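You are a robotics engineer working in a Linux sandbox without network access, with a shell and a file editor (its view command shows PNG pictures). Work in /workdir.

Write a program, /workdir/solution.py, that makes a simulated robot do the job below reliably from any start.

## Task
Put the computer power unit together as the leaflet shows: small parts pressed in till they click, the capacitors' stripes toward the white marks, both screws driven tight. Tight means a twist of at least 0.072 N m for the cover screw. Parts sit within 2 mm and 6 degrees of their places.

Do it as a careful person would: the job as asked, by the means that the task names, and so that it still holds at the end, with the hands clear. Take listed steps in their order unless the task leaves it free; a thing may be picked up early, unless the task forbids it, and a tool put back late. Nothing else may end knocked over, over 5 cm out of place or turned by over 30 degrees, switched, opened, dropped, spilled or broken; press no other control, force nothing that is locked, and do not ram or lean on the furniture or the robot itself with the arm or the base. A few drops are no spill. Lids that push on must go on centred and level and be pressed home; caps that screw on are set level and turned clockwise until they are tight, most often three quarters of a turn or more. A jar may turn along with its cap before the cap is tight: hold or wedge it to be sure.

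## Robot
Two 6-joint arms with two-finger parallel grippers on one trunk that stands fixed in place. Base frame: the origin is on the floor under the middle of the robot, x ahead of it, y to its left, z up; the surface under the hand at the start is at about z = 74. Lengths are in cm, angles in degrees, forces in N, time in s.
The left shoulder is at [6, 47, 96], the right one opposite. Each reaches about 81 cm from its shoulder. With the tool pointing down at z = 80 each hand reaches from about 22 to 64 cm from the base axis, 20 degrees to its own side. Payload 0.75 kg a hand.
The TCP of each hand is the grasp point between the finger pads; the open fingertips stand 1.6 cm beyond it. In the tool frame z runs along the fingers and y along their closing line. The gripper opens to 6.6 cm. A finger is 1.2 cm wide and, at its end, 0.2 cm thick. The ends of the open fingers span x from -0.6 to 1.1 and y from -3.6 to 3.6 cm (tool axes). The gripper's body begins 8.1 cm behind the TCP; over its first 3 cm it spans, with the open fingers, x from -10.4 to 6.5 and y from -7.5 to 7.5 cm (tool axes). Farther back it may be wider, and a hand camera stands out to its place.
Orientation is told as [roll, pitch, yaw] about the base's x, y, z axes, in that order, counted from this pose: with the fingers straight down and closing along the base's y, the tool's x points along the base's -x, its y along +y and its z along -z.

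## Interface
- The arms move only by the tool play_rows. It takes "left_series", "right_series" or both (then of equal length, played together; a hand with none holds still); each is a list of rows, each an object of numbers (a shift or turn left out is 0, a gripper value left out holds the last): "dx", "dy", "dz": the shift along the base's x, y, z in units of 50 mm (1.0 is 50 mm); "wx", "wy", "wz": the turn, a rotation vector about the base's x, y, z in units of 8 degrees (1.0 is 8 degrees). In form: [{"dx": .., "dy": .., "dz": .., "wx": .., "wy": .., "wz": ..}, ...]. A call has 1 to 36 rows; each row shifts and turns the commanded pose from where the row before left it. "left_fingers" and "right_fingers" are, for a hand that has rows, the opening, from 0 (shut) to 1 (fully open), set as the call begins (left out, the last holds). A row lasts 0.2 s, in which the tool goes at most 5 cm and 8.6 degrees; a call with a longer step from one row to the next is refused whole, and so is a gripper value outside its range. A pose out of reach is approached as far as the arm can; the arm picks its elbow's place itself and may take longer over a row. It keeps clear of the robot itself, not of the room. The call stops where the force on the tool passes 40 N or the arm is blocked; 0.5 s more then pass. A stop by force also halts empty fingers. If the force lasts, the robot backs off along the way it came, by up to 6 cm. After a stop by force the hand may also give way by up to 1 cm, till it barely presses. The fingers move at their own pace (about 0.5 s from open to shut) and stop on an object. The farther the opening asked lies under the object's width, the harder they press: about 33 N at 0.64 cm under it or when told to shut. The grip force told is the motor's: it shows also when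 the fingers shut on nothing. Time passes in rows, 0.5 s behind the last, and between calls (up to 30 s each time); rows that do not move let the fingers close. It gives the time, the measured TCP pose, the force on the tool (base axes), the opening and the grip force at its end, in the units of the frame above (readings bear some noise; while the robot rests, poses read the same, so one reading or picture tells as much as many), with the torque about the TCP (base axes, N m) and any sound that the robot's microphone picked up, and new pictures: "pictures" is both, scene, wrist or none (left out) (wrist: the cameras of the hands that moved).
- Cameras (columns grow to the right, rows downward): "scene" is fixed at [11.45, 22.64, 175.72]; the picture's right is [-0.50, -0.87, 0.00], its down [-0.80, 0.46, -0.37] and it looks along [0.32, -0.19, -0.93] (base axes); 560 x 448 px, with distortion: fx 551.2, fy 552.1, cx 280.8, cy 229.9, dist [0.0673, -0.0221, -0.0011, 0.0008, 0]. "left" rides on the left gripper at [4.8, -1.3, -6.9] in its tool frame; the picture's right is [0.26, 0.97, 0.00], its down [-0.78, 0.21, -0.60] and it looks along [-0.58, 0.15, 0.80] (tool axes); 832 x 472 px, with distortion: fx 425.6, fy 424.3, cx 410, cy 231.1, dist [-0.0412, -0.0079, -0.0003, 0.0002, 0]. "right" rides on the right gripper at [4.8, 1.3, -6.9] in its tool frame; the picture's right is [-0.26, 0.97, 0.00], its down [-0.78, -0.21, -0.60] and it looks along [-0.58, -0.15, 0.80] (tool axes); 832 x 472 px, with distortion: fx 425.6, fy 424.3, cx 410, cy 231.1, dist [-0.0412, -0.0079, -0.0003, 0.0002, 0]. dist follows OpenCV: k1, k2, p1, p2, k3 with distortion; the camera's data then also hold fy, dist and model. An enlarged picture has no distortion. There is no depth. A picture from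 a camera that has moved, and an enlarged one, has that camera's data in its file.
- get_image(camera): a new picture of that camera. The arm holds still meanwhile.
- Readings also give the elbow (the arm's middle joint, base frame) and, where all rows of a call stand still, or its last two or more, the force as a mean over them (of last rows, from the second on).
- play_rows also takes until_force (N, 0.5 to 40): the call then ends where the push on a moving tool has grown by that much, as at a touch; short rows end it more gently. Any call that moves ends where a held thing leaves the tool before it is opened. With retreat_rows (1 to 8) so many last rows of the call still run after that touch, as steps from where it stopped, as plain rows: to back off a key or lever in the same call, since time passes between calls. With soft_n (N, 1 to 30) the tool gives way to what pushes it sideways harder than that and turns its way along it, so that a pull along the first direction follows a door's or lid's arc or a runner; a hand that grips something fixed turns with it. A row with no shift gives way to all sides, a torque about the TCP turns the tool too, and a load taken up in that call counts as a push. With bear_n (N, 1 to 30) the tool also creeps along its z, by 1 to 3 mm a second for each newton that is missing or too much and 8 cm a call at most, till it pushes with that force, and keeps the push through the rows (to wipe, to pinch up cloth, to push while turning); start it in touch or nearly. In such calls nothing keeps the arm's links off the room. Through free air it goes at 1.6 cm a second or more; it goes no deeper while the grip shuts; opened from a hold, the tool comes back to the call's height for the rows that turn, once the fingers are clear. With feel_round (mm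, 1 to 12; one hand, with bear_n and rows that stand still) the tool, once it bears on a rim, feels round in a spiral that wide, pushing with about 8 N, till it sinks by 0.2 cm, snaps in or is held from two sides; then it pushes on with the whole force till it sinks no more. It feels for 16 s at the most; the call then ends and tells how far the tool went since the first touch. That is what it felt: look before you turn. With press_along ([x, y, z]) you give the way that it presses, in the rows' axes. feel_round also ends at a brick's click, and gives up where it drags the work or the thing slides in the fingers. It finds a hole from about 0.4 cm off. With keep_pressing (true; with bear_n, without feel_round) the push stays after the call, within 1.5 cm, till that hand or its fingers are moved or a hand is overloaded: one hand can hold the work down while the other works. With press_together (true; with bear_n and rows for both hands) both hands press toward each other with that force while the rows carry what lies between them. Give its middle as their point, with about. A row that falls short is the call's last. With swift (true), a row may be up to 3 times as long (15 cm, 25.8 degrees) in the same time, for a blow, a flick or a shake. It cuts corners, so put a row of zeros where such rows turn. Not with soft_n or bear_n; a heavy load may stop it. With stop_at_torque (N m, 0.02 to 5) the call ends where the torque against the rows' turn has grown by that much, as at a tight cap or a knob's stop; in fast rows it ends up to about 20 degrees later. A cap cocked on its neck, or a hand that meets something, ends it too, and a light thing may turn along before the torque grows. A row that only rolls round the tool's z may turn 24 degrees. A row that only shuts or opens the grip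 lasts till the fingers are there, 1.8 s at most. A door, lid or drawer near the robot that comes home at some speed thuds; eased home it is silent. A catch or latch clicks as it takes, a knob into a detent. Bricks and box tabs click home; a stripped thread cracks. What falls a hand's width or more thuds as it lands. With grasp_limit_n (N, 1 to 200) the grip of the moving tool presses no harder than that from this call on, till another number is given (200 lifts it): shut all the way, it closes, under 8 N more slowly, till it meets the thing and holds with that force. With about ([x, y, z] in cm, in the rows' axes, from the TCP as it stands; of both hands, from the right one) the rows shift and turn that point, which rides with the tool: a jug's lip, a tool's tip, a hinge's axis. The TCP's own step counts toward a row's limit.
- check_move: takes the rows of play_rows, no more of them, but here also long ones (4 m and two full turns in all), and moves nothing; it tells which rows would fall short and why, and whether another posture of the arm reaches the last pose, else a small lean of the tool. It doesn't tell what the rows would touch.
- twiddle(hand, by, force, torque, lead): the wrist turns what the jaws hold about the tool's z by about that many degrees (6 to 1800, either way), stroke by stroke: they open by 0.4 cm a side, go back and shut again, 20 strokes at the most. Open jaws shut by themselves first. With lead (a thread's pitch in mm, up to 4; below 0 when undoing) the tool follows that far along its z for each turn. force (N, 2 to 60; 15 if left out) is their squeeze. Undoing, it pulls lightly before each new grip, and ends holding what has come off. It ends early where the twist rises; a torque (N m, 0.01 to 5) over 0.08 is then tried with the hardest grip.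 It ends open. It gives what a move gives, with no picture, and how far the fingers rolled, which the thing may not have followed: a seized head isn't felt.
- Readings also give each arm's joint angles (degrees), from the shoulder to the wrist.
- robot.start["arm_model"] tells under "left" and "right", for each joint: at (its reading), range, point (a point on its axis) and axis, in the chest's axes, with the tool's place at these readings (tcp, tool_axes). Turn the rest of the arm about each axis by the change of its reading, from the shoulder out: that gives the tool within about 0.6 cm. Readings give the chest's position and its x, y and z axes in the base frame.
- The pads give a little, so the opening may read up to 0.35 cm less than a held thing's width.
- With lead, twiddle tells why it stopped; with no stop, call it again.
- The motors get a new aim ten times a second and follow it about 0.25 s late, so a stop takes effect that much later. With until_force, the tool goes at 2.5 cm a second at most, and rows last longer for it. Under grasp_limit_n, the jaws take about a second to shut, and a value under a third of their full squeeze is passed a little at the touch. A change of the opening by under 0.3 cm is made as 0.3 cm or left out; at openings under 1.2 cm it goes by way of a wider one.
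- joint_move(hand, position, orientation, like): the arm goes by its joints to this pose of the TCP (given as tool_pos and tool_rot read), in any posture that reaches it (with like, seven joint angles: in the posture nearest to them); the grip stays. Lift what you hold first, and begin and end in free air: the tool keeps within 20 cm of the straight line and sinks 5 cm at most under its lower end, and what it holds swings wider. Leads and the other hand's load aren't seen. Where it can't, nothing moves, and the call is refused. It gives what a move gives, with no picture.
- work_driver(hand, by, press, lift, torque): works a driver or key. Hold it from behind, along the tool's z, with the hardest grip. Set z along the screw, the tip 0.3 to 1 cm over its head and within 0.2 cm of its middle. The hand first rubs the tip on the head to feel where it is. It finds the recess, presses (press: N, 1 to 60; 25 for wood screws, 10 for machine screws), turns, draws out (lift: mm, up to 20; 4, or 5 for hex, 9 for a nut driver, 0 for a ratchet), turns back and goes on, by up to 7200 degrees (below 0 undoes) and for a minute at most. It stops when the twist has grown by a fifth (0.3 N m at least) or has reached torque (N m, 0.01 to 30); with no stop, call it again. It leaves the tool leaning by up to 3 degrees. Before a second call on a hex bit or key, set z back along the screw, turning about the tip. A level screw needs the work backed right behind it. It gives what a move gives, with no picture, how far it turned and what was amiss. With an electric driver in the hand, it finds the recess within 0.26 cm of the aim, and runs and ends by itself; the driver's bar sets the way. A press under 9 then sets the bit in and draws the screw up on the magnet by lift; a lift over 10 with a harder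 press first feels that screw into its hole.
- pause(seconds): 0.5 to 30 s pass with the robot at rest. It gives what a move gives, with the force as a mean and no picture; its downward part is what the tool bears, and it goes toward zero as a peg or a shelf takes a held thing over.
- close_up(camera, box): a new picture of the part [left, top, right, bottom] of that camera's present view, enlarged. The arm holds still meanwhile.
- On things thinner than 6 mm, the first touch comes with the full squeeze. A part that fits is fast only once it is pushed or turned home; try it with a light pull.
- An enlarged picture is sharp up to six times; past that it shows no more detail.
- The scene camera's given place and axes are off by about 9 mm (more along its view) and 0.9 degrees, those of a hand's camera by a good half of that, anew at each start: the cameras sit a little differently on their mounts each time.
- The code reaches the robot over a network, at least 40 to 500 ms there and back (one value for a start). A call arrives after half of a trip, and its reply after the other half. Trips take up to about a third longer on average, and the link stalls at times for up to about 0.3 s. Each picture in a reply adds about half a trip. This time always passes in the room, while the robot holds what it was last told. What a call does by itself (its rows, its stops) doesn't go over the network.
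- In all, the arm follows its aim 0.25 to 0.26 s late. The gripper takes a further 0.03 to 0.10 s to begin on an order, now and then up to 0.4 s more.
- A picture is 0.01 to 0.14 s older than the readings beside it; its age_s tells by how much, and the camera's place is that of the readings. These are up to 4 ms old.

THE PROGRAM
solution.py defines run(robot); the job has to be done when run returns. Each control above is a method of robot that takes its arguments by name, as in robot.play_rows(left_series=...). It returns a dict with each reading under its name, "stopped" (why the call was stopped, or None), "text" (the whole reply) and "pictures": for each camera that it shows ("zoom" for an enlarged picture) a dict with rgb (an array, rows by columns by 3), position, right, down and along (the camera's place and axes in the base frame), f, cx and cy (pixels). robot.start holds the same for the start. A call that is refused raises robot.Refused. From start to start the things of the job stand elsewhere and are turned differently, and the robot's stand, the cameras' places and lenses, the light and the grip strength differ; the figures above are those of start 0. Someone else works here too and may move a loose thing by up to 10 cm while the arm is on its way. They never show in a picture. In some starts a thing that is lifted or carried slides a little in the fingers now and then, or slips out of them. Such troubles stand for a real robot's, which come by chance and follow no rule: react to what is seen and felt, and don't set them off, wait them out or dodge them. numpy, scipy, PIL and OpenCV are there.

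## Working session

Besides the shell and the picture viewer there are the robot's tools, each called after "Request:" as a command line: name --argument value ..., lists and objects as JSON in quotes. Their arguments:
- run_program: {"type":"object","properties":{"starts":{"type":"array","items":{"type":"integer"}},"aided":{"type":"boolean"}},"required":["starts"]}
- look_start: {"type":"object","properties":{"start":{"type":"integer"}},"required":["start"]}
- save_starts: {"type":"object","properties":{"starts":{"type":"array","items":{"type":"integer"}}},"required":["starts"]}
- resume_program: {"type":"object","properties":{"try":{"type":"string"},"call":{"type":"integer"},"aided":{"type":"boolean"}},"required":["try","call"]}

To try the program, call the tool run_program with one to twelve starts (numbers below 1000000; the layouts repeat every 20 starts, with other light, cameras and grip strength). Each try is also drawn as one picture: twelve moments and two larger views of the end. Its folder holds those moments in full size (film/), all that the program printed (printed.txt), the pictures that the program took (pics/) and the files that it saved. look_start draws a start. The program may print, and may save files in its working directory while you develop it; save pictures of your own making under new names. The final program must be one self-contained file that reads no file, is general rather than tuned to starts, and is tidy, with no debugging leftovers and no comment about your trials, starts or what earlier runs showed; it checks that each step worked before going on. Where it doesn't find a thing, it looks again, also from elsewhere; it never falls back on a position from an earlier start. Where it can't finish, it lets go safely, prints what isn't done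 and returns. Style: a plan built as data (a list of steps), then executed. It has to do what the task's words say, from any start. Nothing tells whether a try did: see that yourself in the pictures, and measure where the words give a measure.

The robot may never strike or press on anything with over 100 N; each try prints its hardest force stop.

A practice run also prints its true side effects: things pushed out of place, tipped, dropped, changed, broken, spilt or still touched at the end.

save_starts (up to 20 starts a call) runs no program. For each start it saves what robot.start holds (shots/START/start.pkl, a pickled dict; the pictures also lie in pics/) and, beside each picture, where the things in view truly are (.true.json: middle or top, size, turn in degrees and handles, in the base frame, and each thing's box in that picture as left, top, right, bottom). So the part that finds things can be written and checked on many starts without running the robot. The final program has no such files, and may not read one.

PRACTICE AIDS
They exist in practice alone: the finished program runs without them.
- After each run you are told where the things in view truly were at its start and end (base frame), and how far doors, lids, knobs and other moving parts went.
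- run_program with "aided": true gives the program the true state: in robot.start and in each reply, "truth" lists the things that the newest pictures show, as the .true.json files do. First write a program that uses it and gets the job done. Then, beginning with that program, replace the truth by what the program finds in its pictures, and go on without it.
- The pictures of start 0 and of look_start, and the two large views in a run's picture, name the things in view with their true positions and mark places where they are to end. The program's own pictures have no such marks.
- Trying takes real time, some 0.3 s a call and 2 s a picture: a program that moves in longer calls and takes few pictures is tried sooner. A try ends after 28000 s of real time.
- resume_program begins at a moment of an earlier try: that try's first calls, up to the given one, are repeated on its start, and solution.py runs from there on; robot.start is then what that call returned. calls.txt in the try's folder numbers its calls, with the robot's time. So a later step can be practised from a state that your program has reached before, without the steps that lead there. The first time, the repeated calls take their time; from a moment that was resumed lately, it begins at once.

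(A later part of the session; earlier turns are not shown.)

Request:
run_program --starts '[20,21,22,23,24,25,26,27,28,29,30,31]'

```text
start 20: the program ran to its end; ended at 524 s after 299 calls; force stops 1, the hardest at 54 N; side effects: none; picture: runs/039_start20/film.png
truly, at the start (base frame, cm): supply board middle [48.5, 22.6, 78.6], turned -90.0 degrees; case fan middle [35.4, 37.4, 79.2], turned 164.0 degrees; supply cover middle [47.4, -17.9, 79.8], turned 69.0 degrees; ceramic fuse middle [31.0, 22.5, 76.3], turned -90.0 degrees; copper choke middle [43.6, 37.6, 75.8], turned -58.0 degrees; control card middle [31.0, 32.0, 77.8], turned -90.0 degrees; capacitor middle [32.5, -3.2, 76.3], turned 76.0 degrees; capacitor middle [52.4, 41.1, 76.3], turned -55.0 degrees; cover screw middle [37.7, -4.1, 75.5], turned -167.0 degrees; cover screw middle [35.2, -19.8, 75.5], turned 155.0 degrees; cross screwdriver middle [33.8, -25.9, 85.4], turned -115.0 degrees; steel supply case middle [43.5, 5.4, 79.3], turned -90.0 degrees; brown work board middle [42.5, 5.5, 78.3], turned -90.0 degrees; power unit leaflet middle [72.1, 3.7, 87.3], turned -86.0 degrees
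truly, at the end (base frame, cm): supply board middle [43.4, 6.1, 78.3], turned -90.0 degrees; case fan middle [35.4, 37.4, 79.2], turned 164.0 degrees; supply cover middle [47.4, -17.9, 79.8], turned 69.0 degrees; ceramic fuse middle [38.1, 7.5, 77.4], turned -90.0 degrees; copper choke middle [42.7, 11.1, 76.8], turned -90.0 degrees; control card middle [31.0, 32.0, 77.8], turned -90.0 degrees; capacitor middle [32.5, -3.2, 76.3], turned 76.0 degrees; capacitor middle [52.4, 41.1, 76.3], turned -55.0 degrees; cover screw middle [37.7, -4.1, 75.5], turned -167.0 degrees; cover screw middle [35.2, -19.8, 75.5], turned 155.0 degrees; cross screwdriver middle [33.8, -25.9, 85.4], turned -115.0 degrees
Setback: the choke is not where it was.
Setback: no hand can take the choke.
Could not press in the choke: no hand can take the choke.
calls 299 pics 99 real 659 s, robot 492 s

start 21: the program ran to its end; ended at 340 s after 536 calls; force stops 0; side effects: none; picture: runs/039_start21/film.png
truly, at the start (base frame, cm): supply board middle [38.5, 27.6, 78.6], turned -90.0 degrees; case fan middle [35.8, 47.6, 79.2], turned 83.0 degrees; supply cover middle [38.6, -16.2, 79.8], turned -81.0 degrees; ceramic fuse middle [21.0, 27.5, 76.3], turned -90.0 degrees; copper choke middle [43.1, 43.4, 75.8], turned -118.0 degrees; control card middle [21.0, 37.0, 77.8], turned -90.0 degrees; capacitor middle [31.9, -3.6, 76.3], turned -26.0 degrees; capacitor middle [37.4, 37.0, 76.3], turned 93.0 degrees; cover screw middle [23.8, 26.3, 75.5], turned 138.0 degrees; cover screw middle [47.0, 16.2, 75.5], turned -18.0 degrees; steel supply case middle [33.5, 10.4, 79.3], turned -90.0 degrees; brown work board middle [32.5, 10.5, 78.3], turned -90.0 degrees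; cross screwdriver middle [23.8, -20.9, 85.4], turned -115.0 degrees; power unit leaflet middle [63.6, 6.9, 87.3], turned -91.0 degrees
truly, at the end (base frame, cm): supply board middle [33.5, 11.1, 78.3], turned -90.0 degrees; case fan middle [35.8, 47.6, 79.2], turned 83.0 degrees; supply cover middle [38.6, -16.2, 79.8], turned -81.0 degrees; ceramic fuse middle [21.0, 27.5, 76.3], turned -90.0 degrees; copper choke middle [43.1, 43.4, 75.8], turned -118.0 degrees; control card middle [21.0, 37.0, 77.8], turned -90.0 degrees; capacitor middle [31.9, -3.6, 76.3], turned -26.0 degrees; capacitor middle [37.4, 37.0, 76.3], turned 93.0 degrees; cover screw middle [23.8, 26.3, 75.5], turned 138.0 degrees; cover screw middle [44.9, 34.8, 75.5], turned -37.0 degrees; cross screwdriver middle [23.8, -20.9, 85.4], turned -115.0 degrees; replacement battery middle [41.5, -63.5, 74.9], turned 2.0 degrees
Setback: no hand can take the fuse.
Could not press in the fuse: no hand can take the fuse.
calls 536 pics 58 real 432 s, robot 341 s

start 22: the program ran to its end; ended at 1973 s after 911 calls; force stops 0; side effects: none; picture: runs/039_start22/film.png
truly, at the start (base frame, cm): supply board middle [43.5, 17.6, 78.6], turned -90.0 degrees; case fan middle [28.0, 35.8, 79.2], turned -114.0 degrees; supply cover middle [42.5, -19.0, 79.8], turned -90.0 degrees; ceramic fuse middle [26.0, 17.5, 76.3], turned -90.0 degrees; copper choke middle [33.2, 18.2, 76.0], turned -54.0 degrees; control card middle [26.0, 27.0, 77.8], turned -90.0 degrees; capacitor middle [50.9, -0.2, 76.3], turned -7.0 degrees; capacitor middle [24.9, 12.5, 76.3], turned -16.0 degrees; cover screw middle [25.8, -23.8, 75.5], turned -151.0 degrees; cover screw middle [50.5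, 5.4, 75.5], turned -16.0 degrees; cross screwdriver middle [28.8, -30.9, 85.4], turned -115.0 degrees; steel supply case middle [38.5, 0.4, 79.3], turned -90.0 degrees; brown work board middle [37.5, 0.5, 78.3], turned -90.0 degrees; power unit leaflet middle [65.1, -12.2, 87.3], turned -92.0 degrees
truly, at the end (base frame, cm): supply board middle [43.5, 17.6, 78.6], turned -90.0 degrees; case fan middle [28.0, 35.8, 79.2], turned -114.0 degrees; supply cover middle [42.5, -19.0, 79.8], turned -90.0 degrees; ceramic fuse middle [26.0, 17.5, 76.3], turned -90.0 degrees; copper choke middle [33.2, 18.2, 76.0], turned -54.0 degrees; control card middle [26.0, 27.0, 77.8], turned -90.0 degrees; capacitor middle [50.9, -0.2, 76.3], turned -7.0 degrees; capacitor middle [24.9, 12.5, 76.3], turned -16.0 degrees; cover screw middle [25.8, -23.8, 75.5], turned -151.0 degrees; cross screwdriver middle [28.8, -30.9, 85.4], turned -115.0 degrees
Setback: the screw 1 is not where it was.
Setback: the screw 1 is not to be found.
Setback: the cover is not to be found.
Could not have the screws within reach: the cover is not to be found.
calls 911 pics 347 real 1694 s, robot 1140 s

start 23: the program ran to its end; ended at 2170 s after 1095 calls; force stops 3, the hardest at 42 N; side effects: none; picture: runs/039_start23/film.png
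truly, at the start (base frame, cm): supply board middle [48.5, 17.6, 78.6], turned -90.0 degrees; case fan middle [54.3, 34.2, 79.2], turned 23.0 degrees; supply cover middle [46.1, -28.3, 79.8], turned -96.0 degrees; ceramic fuse middle [31.0, 17.5, 76.3], turned -90.0 degrees; copper choke middle [41.6, 38.3, 75.8], turned 163.0 degrees; control card middle [31.0, 27.0, 77.8], turned -90.0 degrees; capacitor middle [32.6, -9.6, 76.3], turned 2.0 degrees; capacitor middle [39.2, 20.8, 76.3], turned 6.0 degrees; cover screw middle [28.8, -19.7, 75.5], turned 155.0 degrees; cover screw middle [35.2, -24.7, 75.5], turned -47.0 degrees; cross screwdriver middle [33.8, -30.9, 85.4], turned -115.0 degrees; steel supply case middle [43.5, 0.4, 79.3], turned -90.0 degrees; brown work board middle [42.5, 0.5, 78.3], turned -90.0 degrees; power unit leaflet middle [71.0, -3.4, 87.3], turned -86.0 degrees
truly, at the end (base frame, cm): supply board middle [43.4, 1.1, 78.3], turned -90.0 degrees; case fan middle [41.3, -5.5, 79.4], turned -90.0 degrees; supply cover middle [43.5, 0.5, 80.5], turned 90.0 degrees; copper choke middle [42.8, 4.0, 78.1], turned -90.0 degrees; control card middle [40.0, 0.1, 78.8], turned -91.0 degrees; capacitor middle [47.7, 3.7, 78.3], turned -91.0 degrees; capacitor middle [47.7, 0.2, 78.3], turned -89.0 degrees; cover screw middle [38.4, 6.6, 84.0], turned -64.0 degrees; cross screwdriver middle [33.9, -30.9, 85.4], turned -115.0 degrees
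Setback: the screw 1 does not go in.
Setback: the screw 2 does not sit right.
Setback: no hand can take the screw 2.
Could not set the second screw in its hole: no hand can take the screw 2.
calls 1095 pics 294 real 2512 s, robot 2137 s

start 24: the program ran to its end; ended at 2860 s after 1384 calls; force stops 1, the hardest at 40 N; side effects: none; picture: runs/039_start24/film.png
truly, at the start (base frame, cm): supply board middle [48.5, 22.6, 78.6], turned -90.0 degrees; case fan middle [52.9, 42.1, 79.2], turned 115.0 degrees; supply cover middle [46.7, -15.0, 79.8], turned 78.0 degrees; ceramic fuse middle [31.0, 22.5, 76.3], turned -90.0 degrees; copper choke middle [30.1, 17.8, 75.8], turned 154.0 degrees; control card middle [31.0, 32.0, 77.8], turned -90.0 degrees; capacitor middle [44.0, 40.7, 76.3], turned -24.0 degrees; capacitor middle [55.6, 2.4, 76.3], turned 176.0 degrees; cover screw middle [29.6, -9.6, 75.5], turned -125.0 degrees; cover screw middle [29.2, 4.5, 75.5], turned 71.0 degrees; cross screwdriver middle [33.8, -25.9, 85.4], turned -114.0 degrees; steel supply case middle [43.5, 5.4, 79.3], turned -90.0 degrees; brown work board middle [42.5, 5.5, 78.3], turned -90.0 degrees; power unit leaflet middle [73.3, -0.9, 87.3], turned -91.0 degrees
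truly, at the end (base frame, cm): supply board middle [43.7, 6.1, 78.3], turned -90.0 degrees; case fan middle [41.4, -0.5, 79.4], turned -90.0 degrees; supply cover middle [43.6, 5.5, 80.5], turned 90.0 degrees; cover screw middle [48.4, -0.9, 83.3], turned -54.0 degrees; cross screwdriver middle [33.8, -25.8, 85.4], turned -110.0 degrees
Setback: the screw 1 does not go in.
calls 1384 pics 320 real 3423 s, robot 3008 s

start 25: the program ran to its end; ended at 2163 s after 1219 calls; force stops 0; side effects: none; picture: runs/039_start25/film.png
truly, at the start (base frame, cm): supply board middle [53.5, 17.6, 78.6], turned -90.0 degrees; case fan middle [50.9, 33.6, 79.2], turned -121.0 degrees; supply cover middle [52.7, -22.7, 79.8], turned -78.0 degrees; ceramic fuse middle [36.0, 17.5, 76.3], turned -90.0 degrees; copper choke middle [38.1, 6.1, 75.8], turned -46.0 degrees; control card middle [36.0, 27.0, 77.8], turned -90.0 degrees; capacitor middle [42.1, 32.8, 76.3], turned -177.0 degrees; capacitor middle [35.7, 1.5, 76.3], turned 126.0 degrees; cover screw middle [35.7, 10.1, 75.5], turned 67.0 degrees; cover screw middle [43.0, -10.9, 75.5], turned -112.0 degrees; cross screwdriver middle [38.8, -30.9, 85.4], turned -114.0 degrees; steel supply case middle [48.5, 0.4, 79.3], turned -90.0 degrees; brown work board middle [47.5, 0.5, 78.3], turned -90.0 degrees
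truly, at the end (base frame, cm): supply board middle [48.5, 1.0, 78.3], turned -90.0 degrees; case fan middle [46.4, -5.5, 79.4], turned -90.0 degrees; supply cover middle [48.5, 0.4, 80.5], turned 90.0 degrees; cover screw middle [43.8, 6.8, 83.3], turned 173.0 degrees; cover screw middle [53.1, -6.2, 84.0], turned -159.0 degrees; cross screwdriver middle [38.8, -30.9, 85.4], turned -115.0 degrees
Setback: the fingers get no grip on the screw 2.
Could not run the second screw down: the fingers get no grip on the screw 2.
calls 1219 pics 309 real 2370 s, robot 1985 s

start 26: the program ran to its end; ended at 3448 s after 1703 calls; force stops 5, the hardest at 59 N; side effects: none; picture: runs/039_start26/film.png
truly, at the start (base frame, cm): supply board middle [43.5, 17.6, 78.6], turned -90.0 degrees; case fan middle [47.5, 34.8, 79.2], turned -138.0 degrees; supply cover middle [42.5, -19.0, 79.8], turned -90.0 degrees; ceramic fuse middle [26.0, 17.5, 76.3], turned -90.0 degrees; copper choke middle [31.9, 32.5, 75.8], turned -83.0 degrees; control card middle [26.0, 27.0, 77.8], turned -90.0 degrees; capacitor middle [43.6, 10.5, 76.3], turned -108.0 degrees; capacitor middle [50.6, -2.2, 76.3], turned -45.0 degrees; cover screw middle [26.0, -16.5, 75.5], turned -104.0 degrees; cover screw middle [29.7, 10.5, 75.5], turned -167.0 degrees; cross screwdriver middle [28.8, -30.9, 85.4], turned -115.0 degrees; steel supply case middle [38.5, 0.4, 79.3], turned -90.0 degrees; brown work board middle [37.5, 0.5, 78.3], turned -90.0 degrees; power unit leaflet middle [64.9, -9.3, 87.3], turned -91.0 degrees
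truly, at the end (base frame, cm): supply cover middle [38.5, 0.5, 80.5], turned -90.0 degrees; cover screw middle [43.3, -5.9, 83.3], turned 163.0 degrees; cross screwdriver middle [28.4, -31.1, 85.4], turned -46.0 degrees
Setback: the right hand was stopped on its way.
Setback: the screw 2 does not go in.
Unsure: the fuse sits in its place, but no click was heard.
Unsure: the choke sits in its place, but no click was heard.
calls 1703 pics 418 real 4120 s, robot 3654 s

start 27: the program ran to its end; ended at 2849 s after 1424 calls; force stops 0; side effects: none; picture: runs/039_start27/film.png
truly, at the start (base frame, cm): supply board middle [43.5, 17.6, 78.6], turned -90.0 degrees; case fan middle [32.2, 37.4, 79.2], turned 116.0 degrees; supply cover middle [43.7, -20.3, 79.8], turned 88.0 degrees; ceramic fuse middle [26.0, 17.5, 76.3], turned -90.0 degrees; copper choke middle [41.7, 31.7, 75.8], turned 78.0 degrees; control card middle [26.0, 27.0, 77.8], turned -90.0 degrees; capacitor middle [50.8, 0.8, 76.3], turned 128.0 degrees; capacitor middle [26.5, -8.0, 76.3], turned -51.0 degrees; cover screw middle [27.8, -2.5, 75.5], turned -134.0 degrees; cross screwdriver middle [28.8, -30.9, 85.4], turned -114.0 degrees; steel supply case middle [38.5, 0.4, 79.3], turned -90.0 degrees; brown work board middle [37.5, 0.5, 78.3], turned -90.0 degrees; power unit leaflet middle [67.4, -0.4, 87.3], turned -93.0 degrees
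truly, at the end (base frame, cm): supply cover middle [38.5, 0.4, 80.5], turned 90.0 degrees; cover screw middle [43.3, -5.9, 83.3], turned -60.0 degrees; cross screwdriver middle [28.4, -30.7, 85.4], turned -75.0 degrees
calls 1424 pics 351 real 3366 s, robot 2889 s

start 28: the program ran to its end; ended at 603 s after 320 calls; force stops 1, the hardest at 45 N; side effects: none; picture: runs/039_start28/film.png
truly, at the start (base frame, cm): supply board middle [53.5, 17.6, 78.6], turned -90.0 degrees; case fan middle [59.5, 25.3, 79.2], turned -94.0 degrees; supply cover middle [52.6, -28.7, 79.8], turned -8.0 degrees; ceramic fuse middle [36.0, 17.5, 76.3], turned -90.0 degrees; copper choke middle [34.1, -1.3, 75.8], turned -50.0 degrees; control card middle [36.0, 27.0, 77.8], turned -90.0 degrees; capacitor middle [48.5, 37.0, 76.3], turned 141.0 degrees; capacitor middle [38.0, -6.0, 76.3], turned 120.0 degrees; cover screw middle [37.3, -2.7, 75.5], turned 144.0 degrees; cover screw middle [40.3, 11.5, 75.5], turned -148.0 degrees; cross screwdriver middle [38.8, -30.9, 85.4], turned -114.0 degrees; steel supply case middle [48.5, 0.4, 79.3], turned -90.0 degrees; brown work board middle [47.5, 0.5, 78.3], turned -90.0 degrees
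truly, at the end (base frame, cm): supply board middle [48.6, 1.2, 78.3], turned -90.0 degrees; case fan middle [59.5, 25.3, 79.2], turned -94.0 degrees; supply cover middle [52.6, -28.7, 79.8], turned -8.0 degrees; ceramic fuse middle [43.3, 2.5, 77.4], turned -90.0 degrees; copper choke middle [48.4, 4.2, 78.3], turned -91.0 degrees; control card middle [36.0, 27.0, 77.8], turned -90.0 degrees; capacitor middle [48.5, 37.0, 76.3], turned 141.0 degrees; capacitor middle [38.0, -6.0, 76.3], turned 120.0 degrees; cover screw middle [37.3, -2.7, 75.5], turned 144.0 degrees; cross screwdriver middle [38.8, -30.9, 85.4], turned -115.0 degrees
Setback: the choke is not where it was.
Could not press in the choke: the choke is not where it was.
calls 320 pics 100 real 702 s, robot 502 s

start 29: the program ran to its end; ended at 2778 s after 1587 calls; force stops 0; side effects: none; picture: runs/039_start29/film.png
truly, at the start (base frame, cm): supply board middle [53.5, 17.6, 78.6], turned -90.0 degrees; case fan middle [51.4, 34.7, 79.2], turned -159.0 degrees; supply cover middle [54.4, -25.4, 79.8], turned -90.0 degrees; ceramic fuse middle [36.0, 17.5, 76.3], turned -90.0 degrees; copper choke middle [43.3, 29.9, 75.8], turned 142.0 degrees; control card middle [36.0, 27.0, 77.8], turned -90.0 degrees; capacitor middle [34.0, 34.7, 76.3], turned 161.0 degrees; capacitor middle [44.3, 21.7, 76.3], turned -12.0 degrees; cover screw middle [41.6, -27.1, 75.5], turned -56.0 degrees; cover screw middle [34.8, -3.8, 75.5], turned -161.0 degrees; cross screwdriver middle [38.8, -30.9, 85.4], turned -115.0 degrees; steel supply case middle [48.5, 0.4, 79.3], turned -90.0 degrees; brown work board middle [47.5, 0.5, 78.3], turned -90.0 degrees
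truly, at the end (base frame, cm): case fan middle [46.4, -5.6, 79.4], turned -90.0 degrees; supply cover middle [48.6, 0.5, 80.5], turned 90.0 degrees; cross screwdriver middle [38.5, -31.2, 85.4], turned -45.0 degrees
Setback: the fan is not where it was.
Setback: the screw 1 does not go in.
Setback: the screw 2 is not where it was.
calls 1587 pics 386 real 3399 s, robot 2974 s

start 30: the program ran to its end; ended at 2582 s after 1370 calls; force stops 0; side effects: none; picture: runs/039_start30/film.png
truly, at the start (base frame, cm): supply board middle [48.5, 22.6, 78.6], turned -90.0 degrees; case fan middle [33.2, 38.1, 79.2], turned 67.0 degrees; supply cover middle [47.5, -14.0, 79.8], turned -90.0 degrees; ceramic fuse middle [31.0, 22.5, 76.3], turned -90.0 degrees; copper choke middle [55.7, 33.3, 75.8], turned 145.0 degrees; control card middle [31.0, 32.0, 77.8], turned -90.0 degrees; capacitor middle [33.4, -4.5, 76.3], turned -128.0 degrees; capacitor middle [55.2, -0.6, 76.3], turned -39.0 degrees; cover screw middle [37.7, -9.8, 75.5], turned -28.0 degrees; cross screwdriver middle [33.8, -25.9, 85.4], turned -115.0 degrees; steel supply case middle [43.5, 5.4, 79.3], turned -90.0 degrees; brown work board middle [42.5, 5.5, 78.3], turned -90.0 degrees; power unit leaflet middle [72.3, 3.2, 87.3], turned -91.0 degrees
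truly, at the end (base frame, cm): supply cover middle [43.6, 5.4, 80.5], turned -90.0 degrees; cross screwdriver middle [33.3, -25.7, 85.4], turned -88.0 degrees
calls 1370 pics 336 real 3162 s, robot 2722 s

start 31: the program ran to its end; ended at 2802 s after 1366 calls; force stops 10, the hardest at 59 N; side effects: psu driver is still touched; picture: runs/039_start31/film.png
truly, at the start (base frame, cm): supply board middle [43.5, 27.6, 78.6], turned -90.0 degrees; case fan middle [52.0, 39.8, 79.2], turned 3.0 degrees; supply cover middle [42.5, -9.0, 79.8], turned -90.0 degrees; ceramic fuse middle [26.0, 27.5, 76.3], turned -90.0 degrees; copper choke middle [41.5, 44.1, 75.8], turned -170.0 degrees; control card middle [26.0, 37.0, 77.8], turned -90.0 degrees; capacitor middle [26.4, 42.1, 76.3], turned 83.0 degrees; capacitor middle [46.7, 46.3, 76.3], turned -99.0 degrees; cover screw middle [29.2, 16.6, 75.5], turned 60.0 degrees; cover screw middle [35.5, -18.4, 75.5], turned 143.0 degrees; steel supply case middle [38.5, 10.4, 79.3], turned -90.0 degrees; brown work board middle [37.5, 10.5, 78.3], turned -90.0 degrees; cross screwdriver middle [28.8, -20.9, 85.4], turned -115.0 degrees; power unit leaflet middle [67.1, 13.3, 87.3], turned -85.0 degrees
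truly, at the end (base frame, cm): case fan middle [36.5, 4.5, 79.6], turned -90.0 degrees; supply cover middle [38.6, 10.4, 80.7], turned -90.0 degrees; cross screwdriver middle [25.5, -25.9, 77.0], turned -21.0 degrees; replacement battery middle [46.5, -63.5, 74.9], turned 2.0 degrees
Setback: the screw 2 is not where it was.
calls 1366 pics 331 real 3482 s, robot 3061 s
```

```bash
cd /workdir; ls; ls runs | tail -20; wc -l src/*.py
```

```text
build.py
dev
lv.py
mont.py
pics
runs
shots
solution.py
src
src_ctx6
start0
tab.py
v
037_start1
037_start14
037_start15
037_start2
037_start4
037_start5
037_start9
038_start15
039_start20
039_start21
039_start22
039_start23
039_start24
039_start25
039_start26
039_start27
039_start28
039_start29
039_start30
039_start31
   131 src/a_geom.py
   108 src/b_mesh.py
   178 src/c_models.py
   359 src/d_vision.py
   182 src/e_arm.py
   152 src/f_terrain.py
   196 src/g_scene.py
   219 src/h_search.py
   169 src/i_grasp.py
   239 src/j_moving.py
   299 src/k_handling.py
   249 src/l_screws.py
    68 src/m_plan.py
  2549 total
```

```bash
cd /workdir; cat src/k_handling.py
```

```text
# ---------------------------------------------------------------- handling

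# A part rides on parent at one of the seats. Its foot goes in by way of the gates, which are shifts from the seat,
# and it is let go at the height drop. It is pressed with up to force, at its top if by the fingertips.
Fitting = namedtuple('Fitting', 'parent seats gates drop force top snaps')
CARD_HOLDER = Fitting('world', [HELD_READY['card'][0]], [(0, 0, 2.1)], 0.1, 0, None, False)
PROBES = [(0, 0, 0), (0, 0, 0), (0.1, 0, 0), (-0.1, 0, 0), (0, 0.1, 0), (0, -0.1, 0)]


class Hold:
    """A part in a hand, from taking it up to letting it go."""

    def __init__(self, scene, arm, name, grasp):
        self.scene, self.arm, self.name, self.grasp = scene, arm, name, grasp
        self.rest, self.pinch = scene.pose_of(name), carry(inverse(grasp.tool), grasp.point)

    def in_hand(self):
        return self.scene.beliefs[self.name].mean

    def tool_for(self, place, shift=(0, 0, 0)):
        """The pose of the hand that brings the part to a place."""
        return shifted(place, shift) @ inverse(self.in_hand())

    def as_held(self):
        """The grasp as it has turned out."""
        return self.grasp._replace(tool=inverse(self.in_hand()), span=self.arm.gape())

    def grips(self):
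        """Whether the fingers stand as far apart as they do round the part."""
        return max(self.grasp.width - 0.45, 0.08) < self.arm.opening < self.grasp.span + 0.25

    def doubt(self, in_hand, scale):
        """How far the part may have slid between the fingers, mostly up or down, and turned about where they pinch it."""
        to_origin, slide = lever(in_hand[:3, 3] - self.pinch), np.r_[0.09 * self.arm.tool()[2, :3] * (1, 0, 1), 0, 0, 0]
        return scale**2 * to_origin @ (spread_of(0.02, 0.03, 0.02, 0.7, 3.0, 0.7) + np.outer(slide, slide)) @ to_origin.T

    def widest_opening(self, tool):
        """How far the fingers can open round the part without touching what stands next to it."""
        terrain, span = self.scene.terrain(self.arm), self.grasp.span
        for play in np.arange(0.65 + 0.15 * span, LEAST_PLAY, -0.1):
            outline = hand_outline(min(span + 2 * play, FULL_OPENING))
            if terrain.clearance(tool[None], outline - np.outer(outline[:, 3] == 0, (0, 0, 0.16, 0)), 1)[0] > 0:
                return min(span + 2 * play, FULL_OPENING)
        return min(span + 2 * LEAST_PLAY, FULL_OPENING)

    def see(self, around=(), wide=False):
        """Look at the part together with what lies around its goal."""
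        if not self.grips():
            raise Trouble(f'the {self.name} has slipped')
        self.scene.loosen(self.name, self.doubt(self.in_hand(), 0.7))
        self.scene.look(self.arm, np.vstack([self.scene.outline_of(self.name, 0.5), *around]), wide, self.name)

    def pick(self):
        """Take the part and lift it clear of its place."""
        scene, arm, name, grasp, pinch = self.scene, self.arm, self.name, self.grasp, self.pinch

        def goal(height):
            return shifted(scene.pose_of(name) @ grasp.tool, height * Z)

        opening = self.widest_opening(goal(0))
        travel(scene, arm, goal(3.5), opening)
        see_resting(scene, arm, name)
        glide(arm, goal(1.4))
        trim(arm, goal(1.1), pinch, 0.15, 0.45)
        see_resting(scene, arm, name, False)
        trim(arm, goal(-tip_error(arm, goal(0), pinch)[2]), pinch, 0.08)
        trim(arm, goal(0), pinch, 0.1, 0.12)
        arm.set_opening(0.0, 5)
        if not self.grips():
            arm.set_opening(opening, 4)
            glide(arm, goal(3.5))
            scene.lose_track(name)
            raise Trouble(f'the fingers did not close on the {name}')
        before = inverse(arm.tool()) @ scene.pose_of(name)
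        squared = 1.0 if arm.opening < grasp.width + 0.15 else 0.4
        rotation = turn(squared * np.degrees(np.cross(before[:3, :3] @ grasp.axis, Y))) @ before[:3, :3]
        in_hand = pose(carry(before, grasp.point) * (1, 0, 1) - rotation @ grasp.point, rotation)
        doubt = self.doubt(in_hand, 0.7) + spread_of(0.05, 0, 0.05, 0, 0, 0)
        scene.beliefs[name] = Belief(name, arm.side, in_hand, doubt * (1 + 4 * (grasp.span - grasp.width))**2)
        scene.hold = self
        if not glide(arm, shifted(arm.tool(), 3.0 * Z)):
            raise Trouble(f'the {name} does not come up')
        self.see()

    def let_go(self, parent):
        """Open the fingers where the part now rests, and raise them clear of it."""
        self.scene.put(self.name, parent, self.scene.pose_of(self.name), (0.1, 0.1, 0.1, 2, 2, 2))
        self.scene.hold = None
        self.arm.set_opening(self.widest_opening(self.arm.tool()), 4)
        glide(self.arm, shifted(self.arm.tool(), 3.0 * Z))

    def set_down(self, place):
        """Rest the part on the bench."""
        scene, arm, name, pinch = self.scene, self.arm, self.name, self.pinch
        travel(scene, arm, self.tool_for(place, 2.0 * Z))
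        self.see(wide=True)
        glide(arm, self.tool_for(place, 0.7 * Z))
        trim(arm, self.tool_for(place, 0.5 * Z), pinch, 0.3, 0.3)
        inch(arm, tip_error(arm, self.tool_for(place, -0.15 * Z), pinch) * (0, 0, 1, 1, 1, 1), pinch, True, 4, touching=True)
        self.let_go('world')
        scene.put(name, 'world', shifted(place, (scene.pose_of(name) - place)[:3, 3] * (1, 1, 0)), resting_doubt(kind_of(name)))
        see_resting(scene, arm, name)

    def has_slid(self, place):
        """Whether the part sits so askew in the fingers that the hand has no room to bring it to a place."""
        slide = gap(self.grasp.tool @ pose(self.pinch), self.as_held().tool @ pose(self.pinch))
        if norm(slide[:3]) < 0.25 and norm(slide[3:]) < 6:
            return False
        return np.isinf(grasp_costs(self.arm, self.scene.terrain(self.arm), place[None], [self.as_held()], 1.0)[0, 0])

    def insert(self, seat, fitting):
        """Take the part through its gates, lower it onto its seat, press it and let go."""
        scene, arm, name = self.scene, self.arm, self.name

        def place():
            return scene.pose_of(fitting.parent) @ seat

        def goal(shift):
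            return self.tool_for(place(), shift)

        def look(wide=False):
            self.see([scene.outline_of(name, 1.5, place())], wide)
            return self.in_hand()[:3, 3]

        gates, depth = np.array(fitting.gates), fitting.drop * Z
        travel(scene, arm, goal(gates[0] + 1.5 * Z))
        foot = look(True)
        for tries, probe in enumerate(PROBES):
            if self.has_slid(shifted(place(), depth)):
                raise Trouble(f'the {name} has slid in the fingers')
            for gate in gates + probe:
                glide(arm, goal(gate))
                trim(arm, goal(gate), foot, 0.15)
                foot = look()
                trim(arm, goal(gate), foot, 0.05, 0.25)
            if gate[2] - fitting.drop > 2:
                glide(arm, goal(depth + 0.9 * Z), 0.3)
                trim(arm, goal(depth + 0.7 * Z), foot, 0.1, 0.3)
            lower(arm, goal(depth + probe), foot, 6)
            foot = look()
            miss = gap(place(), scene.pose_of(name))
            depth_needed = 0.3 if fitting.snaps and tries and norm(miss[:2]) < 0.12 else 0.5
            if norm(miss[:2]) < 0.3 and miss[2] < min(gate[2] - depth_needed, fitting.drop + 0.8):
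                break
            gates = gates[-1:]
        else:
            raise Trouble(f'the {name} does not go in')
        if not fitting.drop:
            press(arm, self.pinch, fitting.force)
        self.let_go(fitting.parent)
        if fitting.drop:
            scene.put(name, fitting.parent, place(), (0.1, 0.1, 0.3, 1, 1, 1))

    def put_aside(self):
        """Put the part on a free spot where it is easily taken again, or note that it has slipped out."""
        scene, arm, name = self.scene, self.arm, self.name
        arm.set_opening(0.0)
        if arm.opening < 0.08:
            scene.forget(name)
            scene.hold = None
            return
        self.grasp = self.as_held()._replace(width=arm.gape())
        if name == 'card' and is_upright(self.rest):
            self.insert(CARD_HOLDER.seats[0], CARD_HOLDER)
            return
        places = staging_places(kind_of(name), scene.terrain(arm), self.rest)
        costs = np.min([grasp_costs(arm, scene.terrain(arm), pose(height * Z) @ places, [self.grasp], 3.0)[:, 0] + 10 * height
                        for height in (0.4, 0.8, 1.3)], 0)
        costs += 0.03 * np.linalg.norm(places[:, :3, 3] - arm.tool()[:3, 3], axis=1)
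        best = np.argsort(costs)[:24]
        costs = costs[best] + np.minimum(handiness(scene, name, places[best]), 10)
        if np.isinf(costs.min(initial=np.inf)):
            raise Trouble(f'there is no place to put the {name} down')
        self.set_down(places[best[np.argmin(costs)]])


def push_home(scene, name, spot, force):
    """Press on a spot of a part with shut fingertips; returns the arm that did."""
    arms, tools = list(scene.arms.values()), poses_with(FINGERTIP, carry(scene.pose_of(name), spot) + 0.3 * Z)
    leans = np.degrees(np.arccos(-tools[:, 2, 2]))
    costs = [stance_costs(arm, scene.terrain(arm), tools, 0.0, 3.0) + (leans / 25)**2 for arm in arms]
    side, best = np.unravel_index(np.argmin(costs), np.shape(costs))
    if np.isinf(costs[side][best]):
        raise Trouble(f'no fingertip reaches the top of the {name}')

    def goal(height):
        return poses_with(FINGERTIP, carry(scene.pose_of(name), spot) + height * Z)[best]

    arm = arms[side]
    travel(scene, arm, goal(2.0), 2.5)
    see_resting(scene, arm, name)
    arm.set_opening(0.0)
    glide(arm, goal(0.7))
    trim(arm, goal(0.5), FINGERTIP, 0.12, 0.3)
    lower(arm, goal(-0.1), FINGERTIP)
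    press(arm, FINGERTIP, force)
    glide(arm, goal(3.0))
    arm.set_opening(3.0)
    return arm


def free_seats(scene, name, fitting):
    """The seats that no other part of the kind has taken."""
    taken = [belief.mean for other, belief in scene.beliefs.items()
             if other != name and kind_of(other) == kind_of(name) and belief.parent == fitting.parent]
    return np.array([seat for seat in fitting.seats if all(norm((seat - place)[:2, 3]) > 1 for place in taken)])


def sits_right(scene, arm, name, fitting):
    """Whether a hand that is over a part sees it in one of its seats."""
    scene.loosen(name, NUDGED)
    seen = scene.look(arm, scene.outline_of(name, 2.0), True, name).support(name)[0] > 0.4
    misses = [gap(seat, scene.beliefs[name].mean) for seat in fitting.seats]
    return seen and any(norm(miss[:2]) < 0.2 and miss[2] < 0.35 and norm(miss[3:5]) < 5 and abs(miss[5]) < 8 for miss in misses)


def clicks_heard(scene):
    return sum(arm.clicks for arm in scene.arms.values())


def persist(scene, attempt, *arguments):
    """Repeat an attempt till it tells that it is done; after a setback, empty the hand and start over."""
    setbacks = []
    for count in range(20):
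        try:
            if scene.hold and count:
                scene.hold.put_aside()
            if attempt(scene, *arguments):
                return
        except Trouble as trouble:
            print(f'Setback: {trouble}.')
            setbacks.append(str(trouble))
            if setbacks.count(str(trouble)) > 3:
                raise
    raise Trouble('it takes too many moves')


def hands_empty(scene):
    return scene.hold is None


def take_up(scene, name, move):
    hold = Hold(scene, move.arm, name, move.grasp)
    with shunning(move.arm, hold.rest @ move.grasp.tool):
        hold.pick()
    return hold


@contextlib.contextmanager
def shunning(arm, tool):
    """If what is done here goes wrong, other poses of the hand are preferred from now on."""
    try:
        yield
    except Trouble:
        arm.failed_poses.append(tool)
        raise


def free_up(scene, names):
    """Take up a part that would be hard to get at once the unit is shut; tells whether none is left that can be."""
    for name in names:
        if name not in scene.beliefs:
            find(scene, name)
        if handiness(scene, name, [scene.pose_of(name)])[0] > CRAMPED:
            find(scene, name)
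            move = plan_fetch(scene, name)
            if move:
                take_up(scene, name, move)
                return False
    return True


def install(scene, name, fitting):
    """Move a part to its seat, or to the bench where one grasp cannot do it; tells whether it is seated."""
    find(scene, name)
    if kind_of(name) in ('fan', 'capacitor'):
        examine(scene, name)
    goals = pose(fitting.drop * Z) @ scene.pose_of(fitting.parent) @ free_seats(scene, name, fitting)
    move = plan_move(scene, name, goals, fitting.gates[0][2] + 1.5 - fitting.drop)
    if not move:
        move = plan_fetch(scene, name)
        if not move:
            raise Trouble(f'no hand can take the {name}')
        take_up(scene, name, move)
        return False
    seat = inverse(scene.pose_of(fitting.parent)) @ shifted(move.target, -fitting.drop * Z)
    hold, clicks = take_up(scene, name, move), clicks_heard(scene)
    with shunning(move.arm, move.target @ move.grasp.tool):
        if not move.final:
            hold.set_down(move.target)
            return False
        hold.insert(seat, fitting)
    arm = push_home(scene, name, fitting.top, fitting.force) if fitting.top and clicks_heard(scene) == clicks else move.arm
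    clicked = clicks_heard(scene) > clicks
    if not sits_right(scene, arm, name, fitting) and not clicked:
        raise Trouble(f'the {name} does not sit right')
    if fitting.snaps and not clicked:
        scene.doubts.append(f'the {name} sits in its place, but no click was heard')
    return True
```

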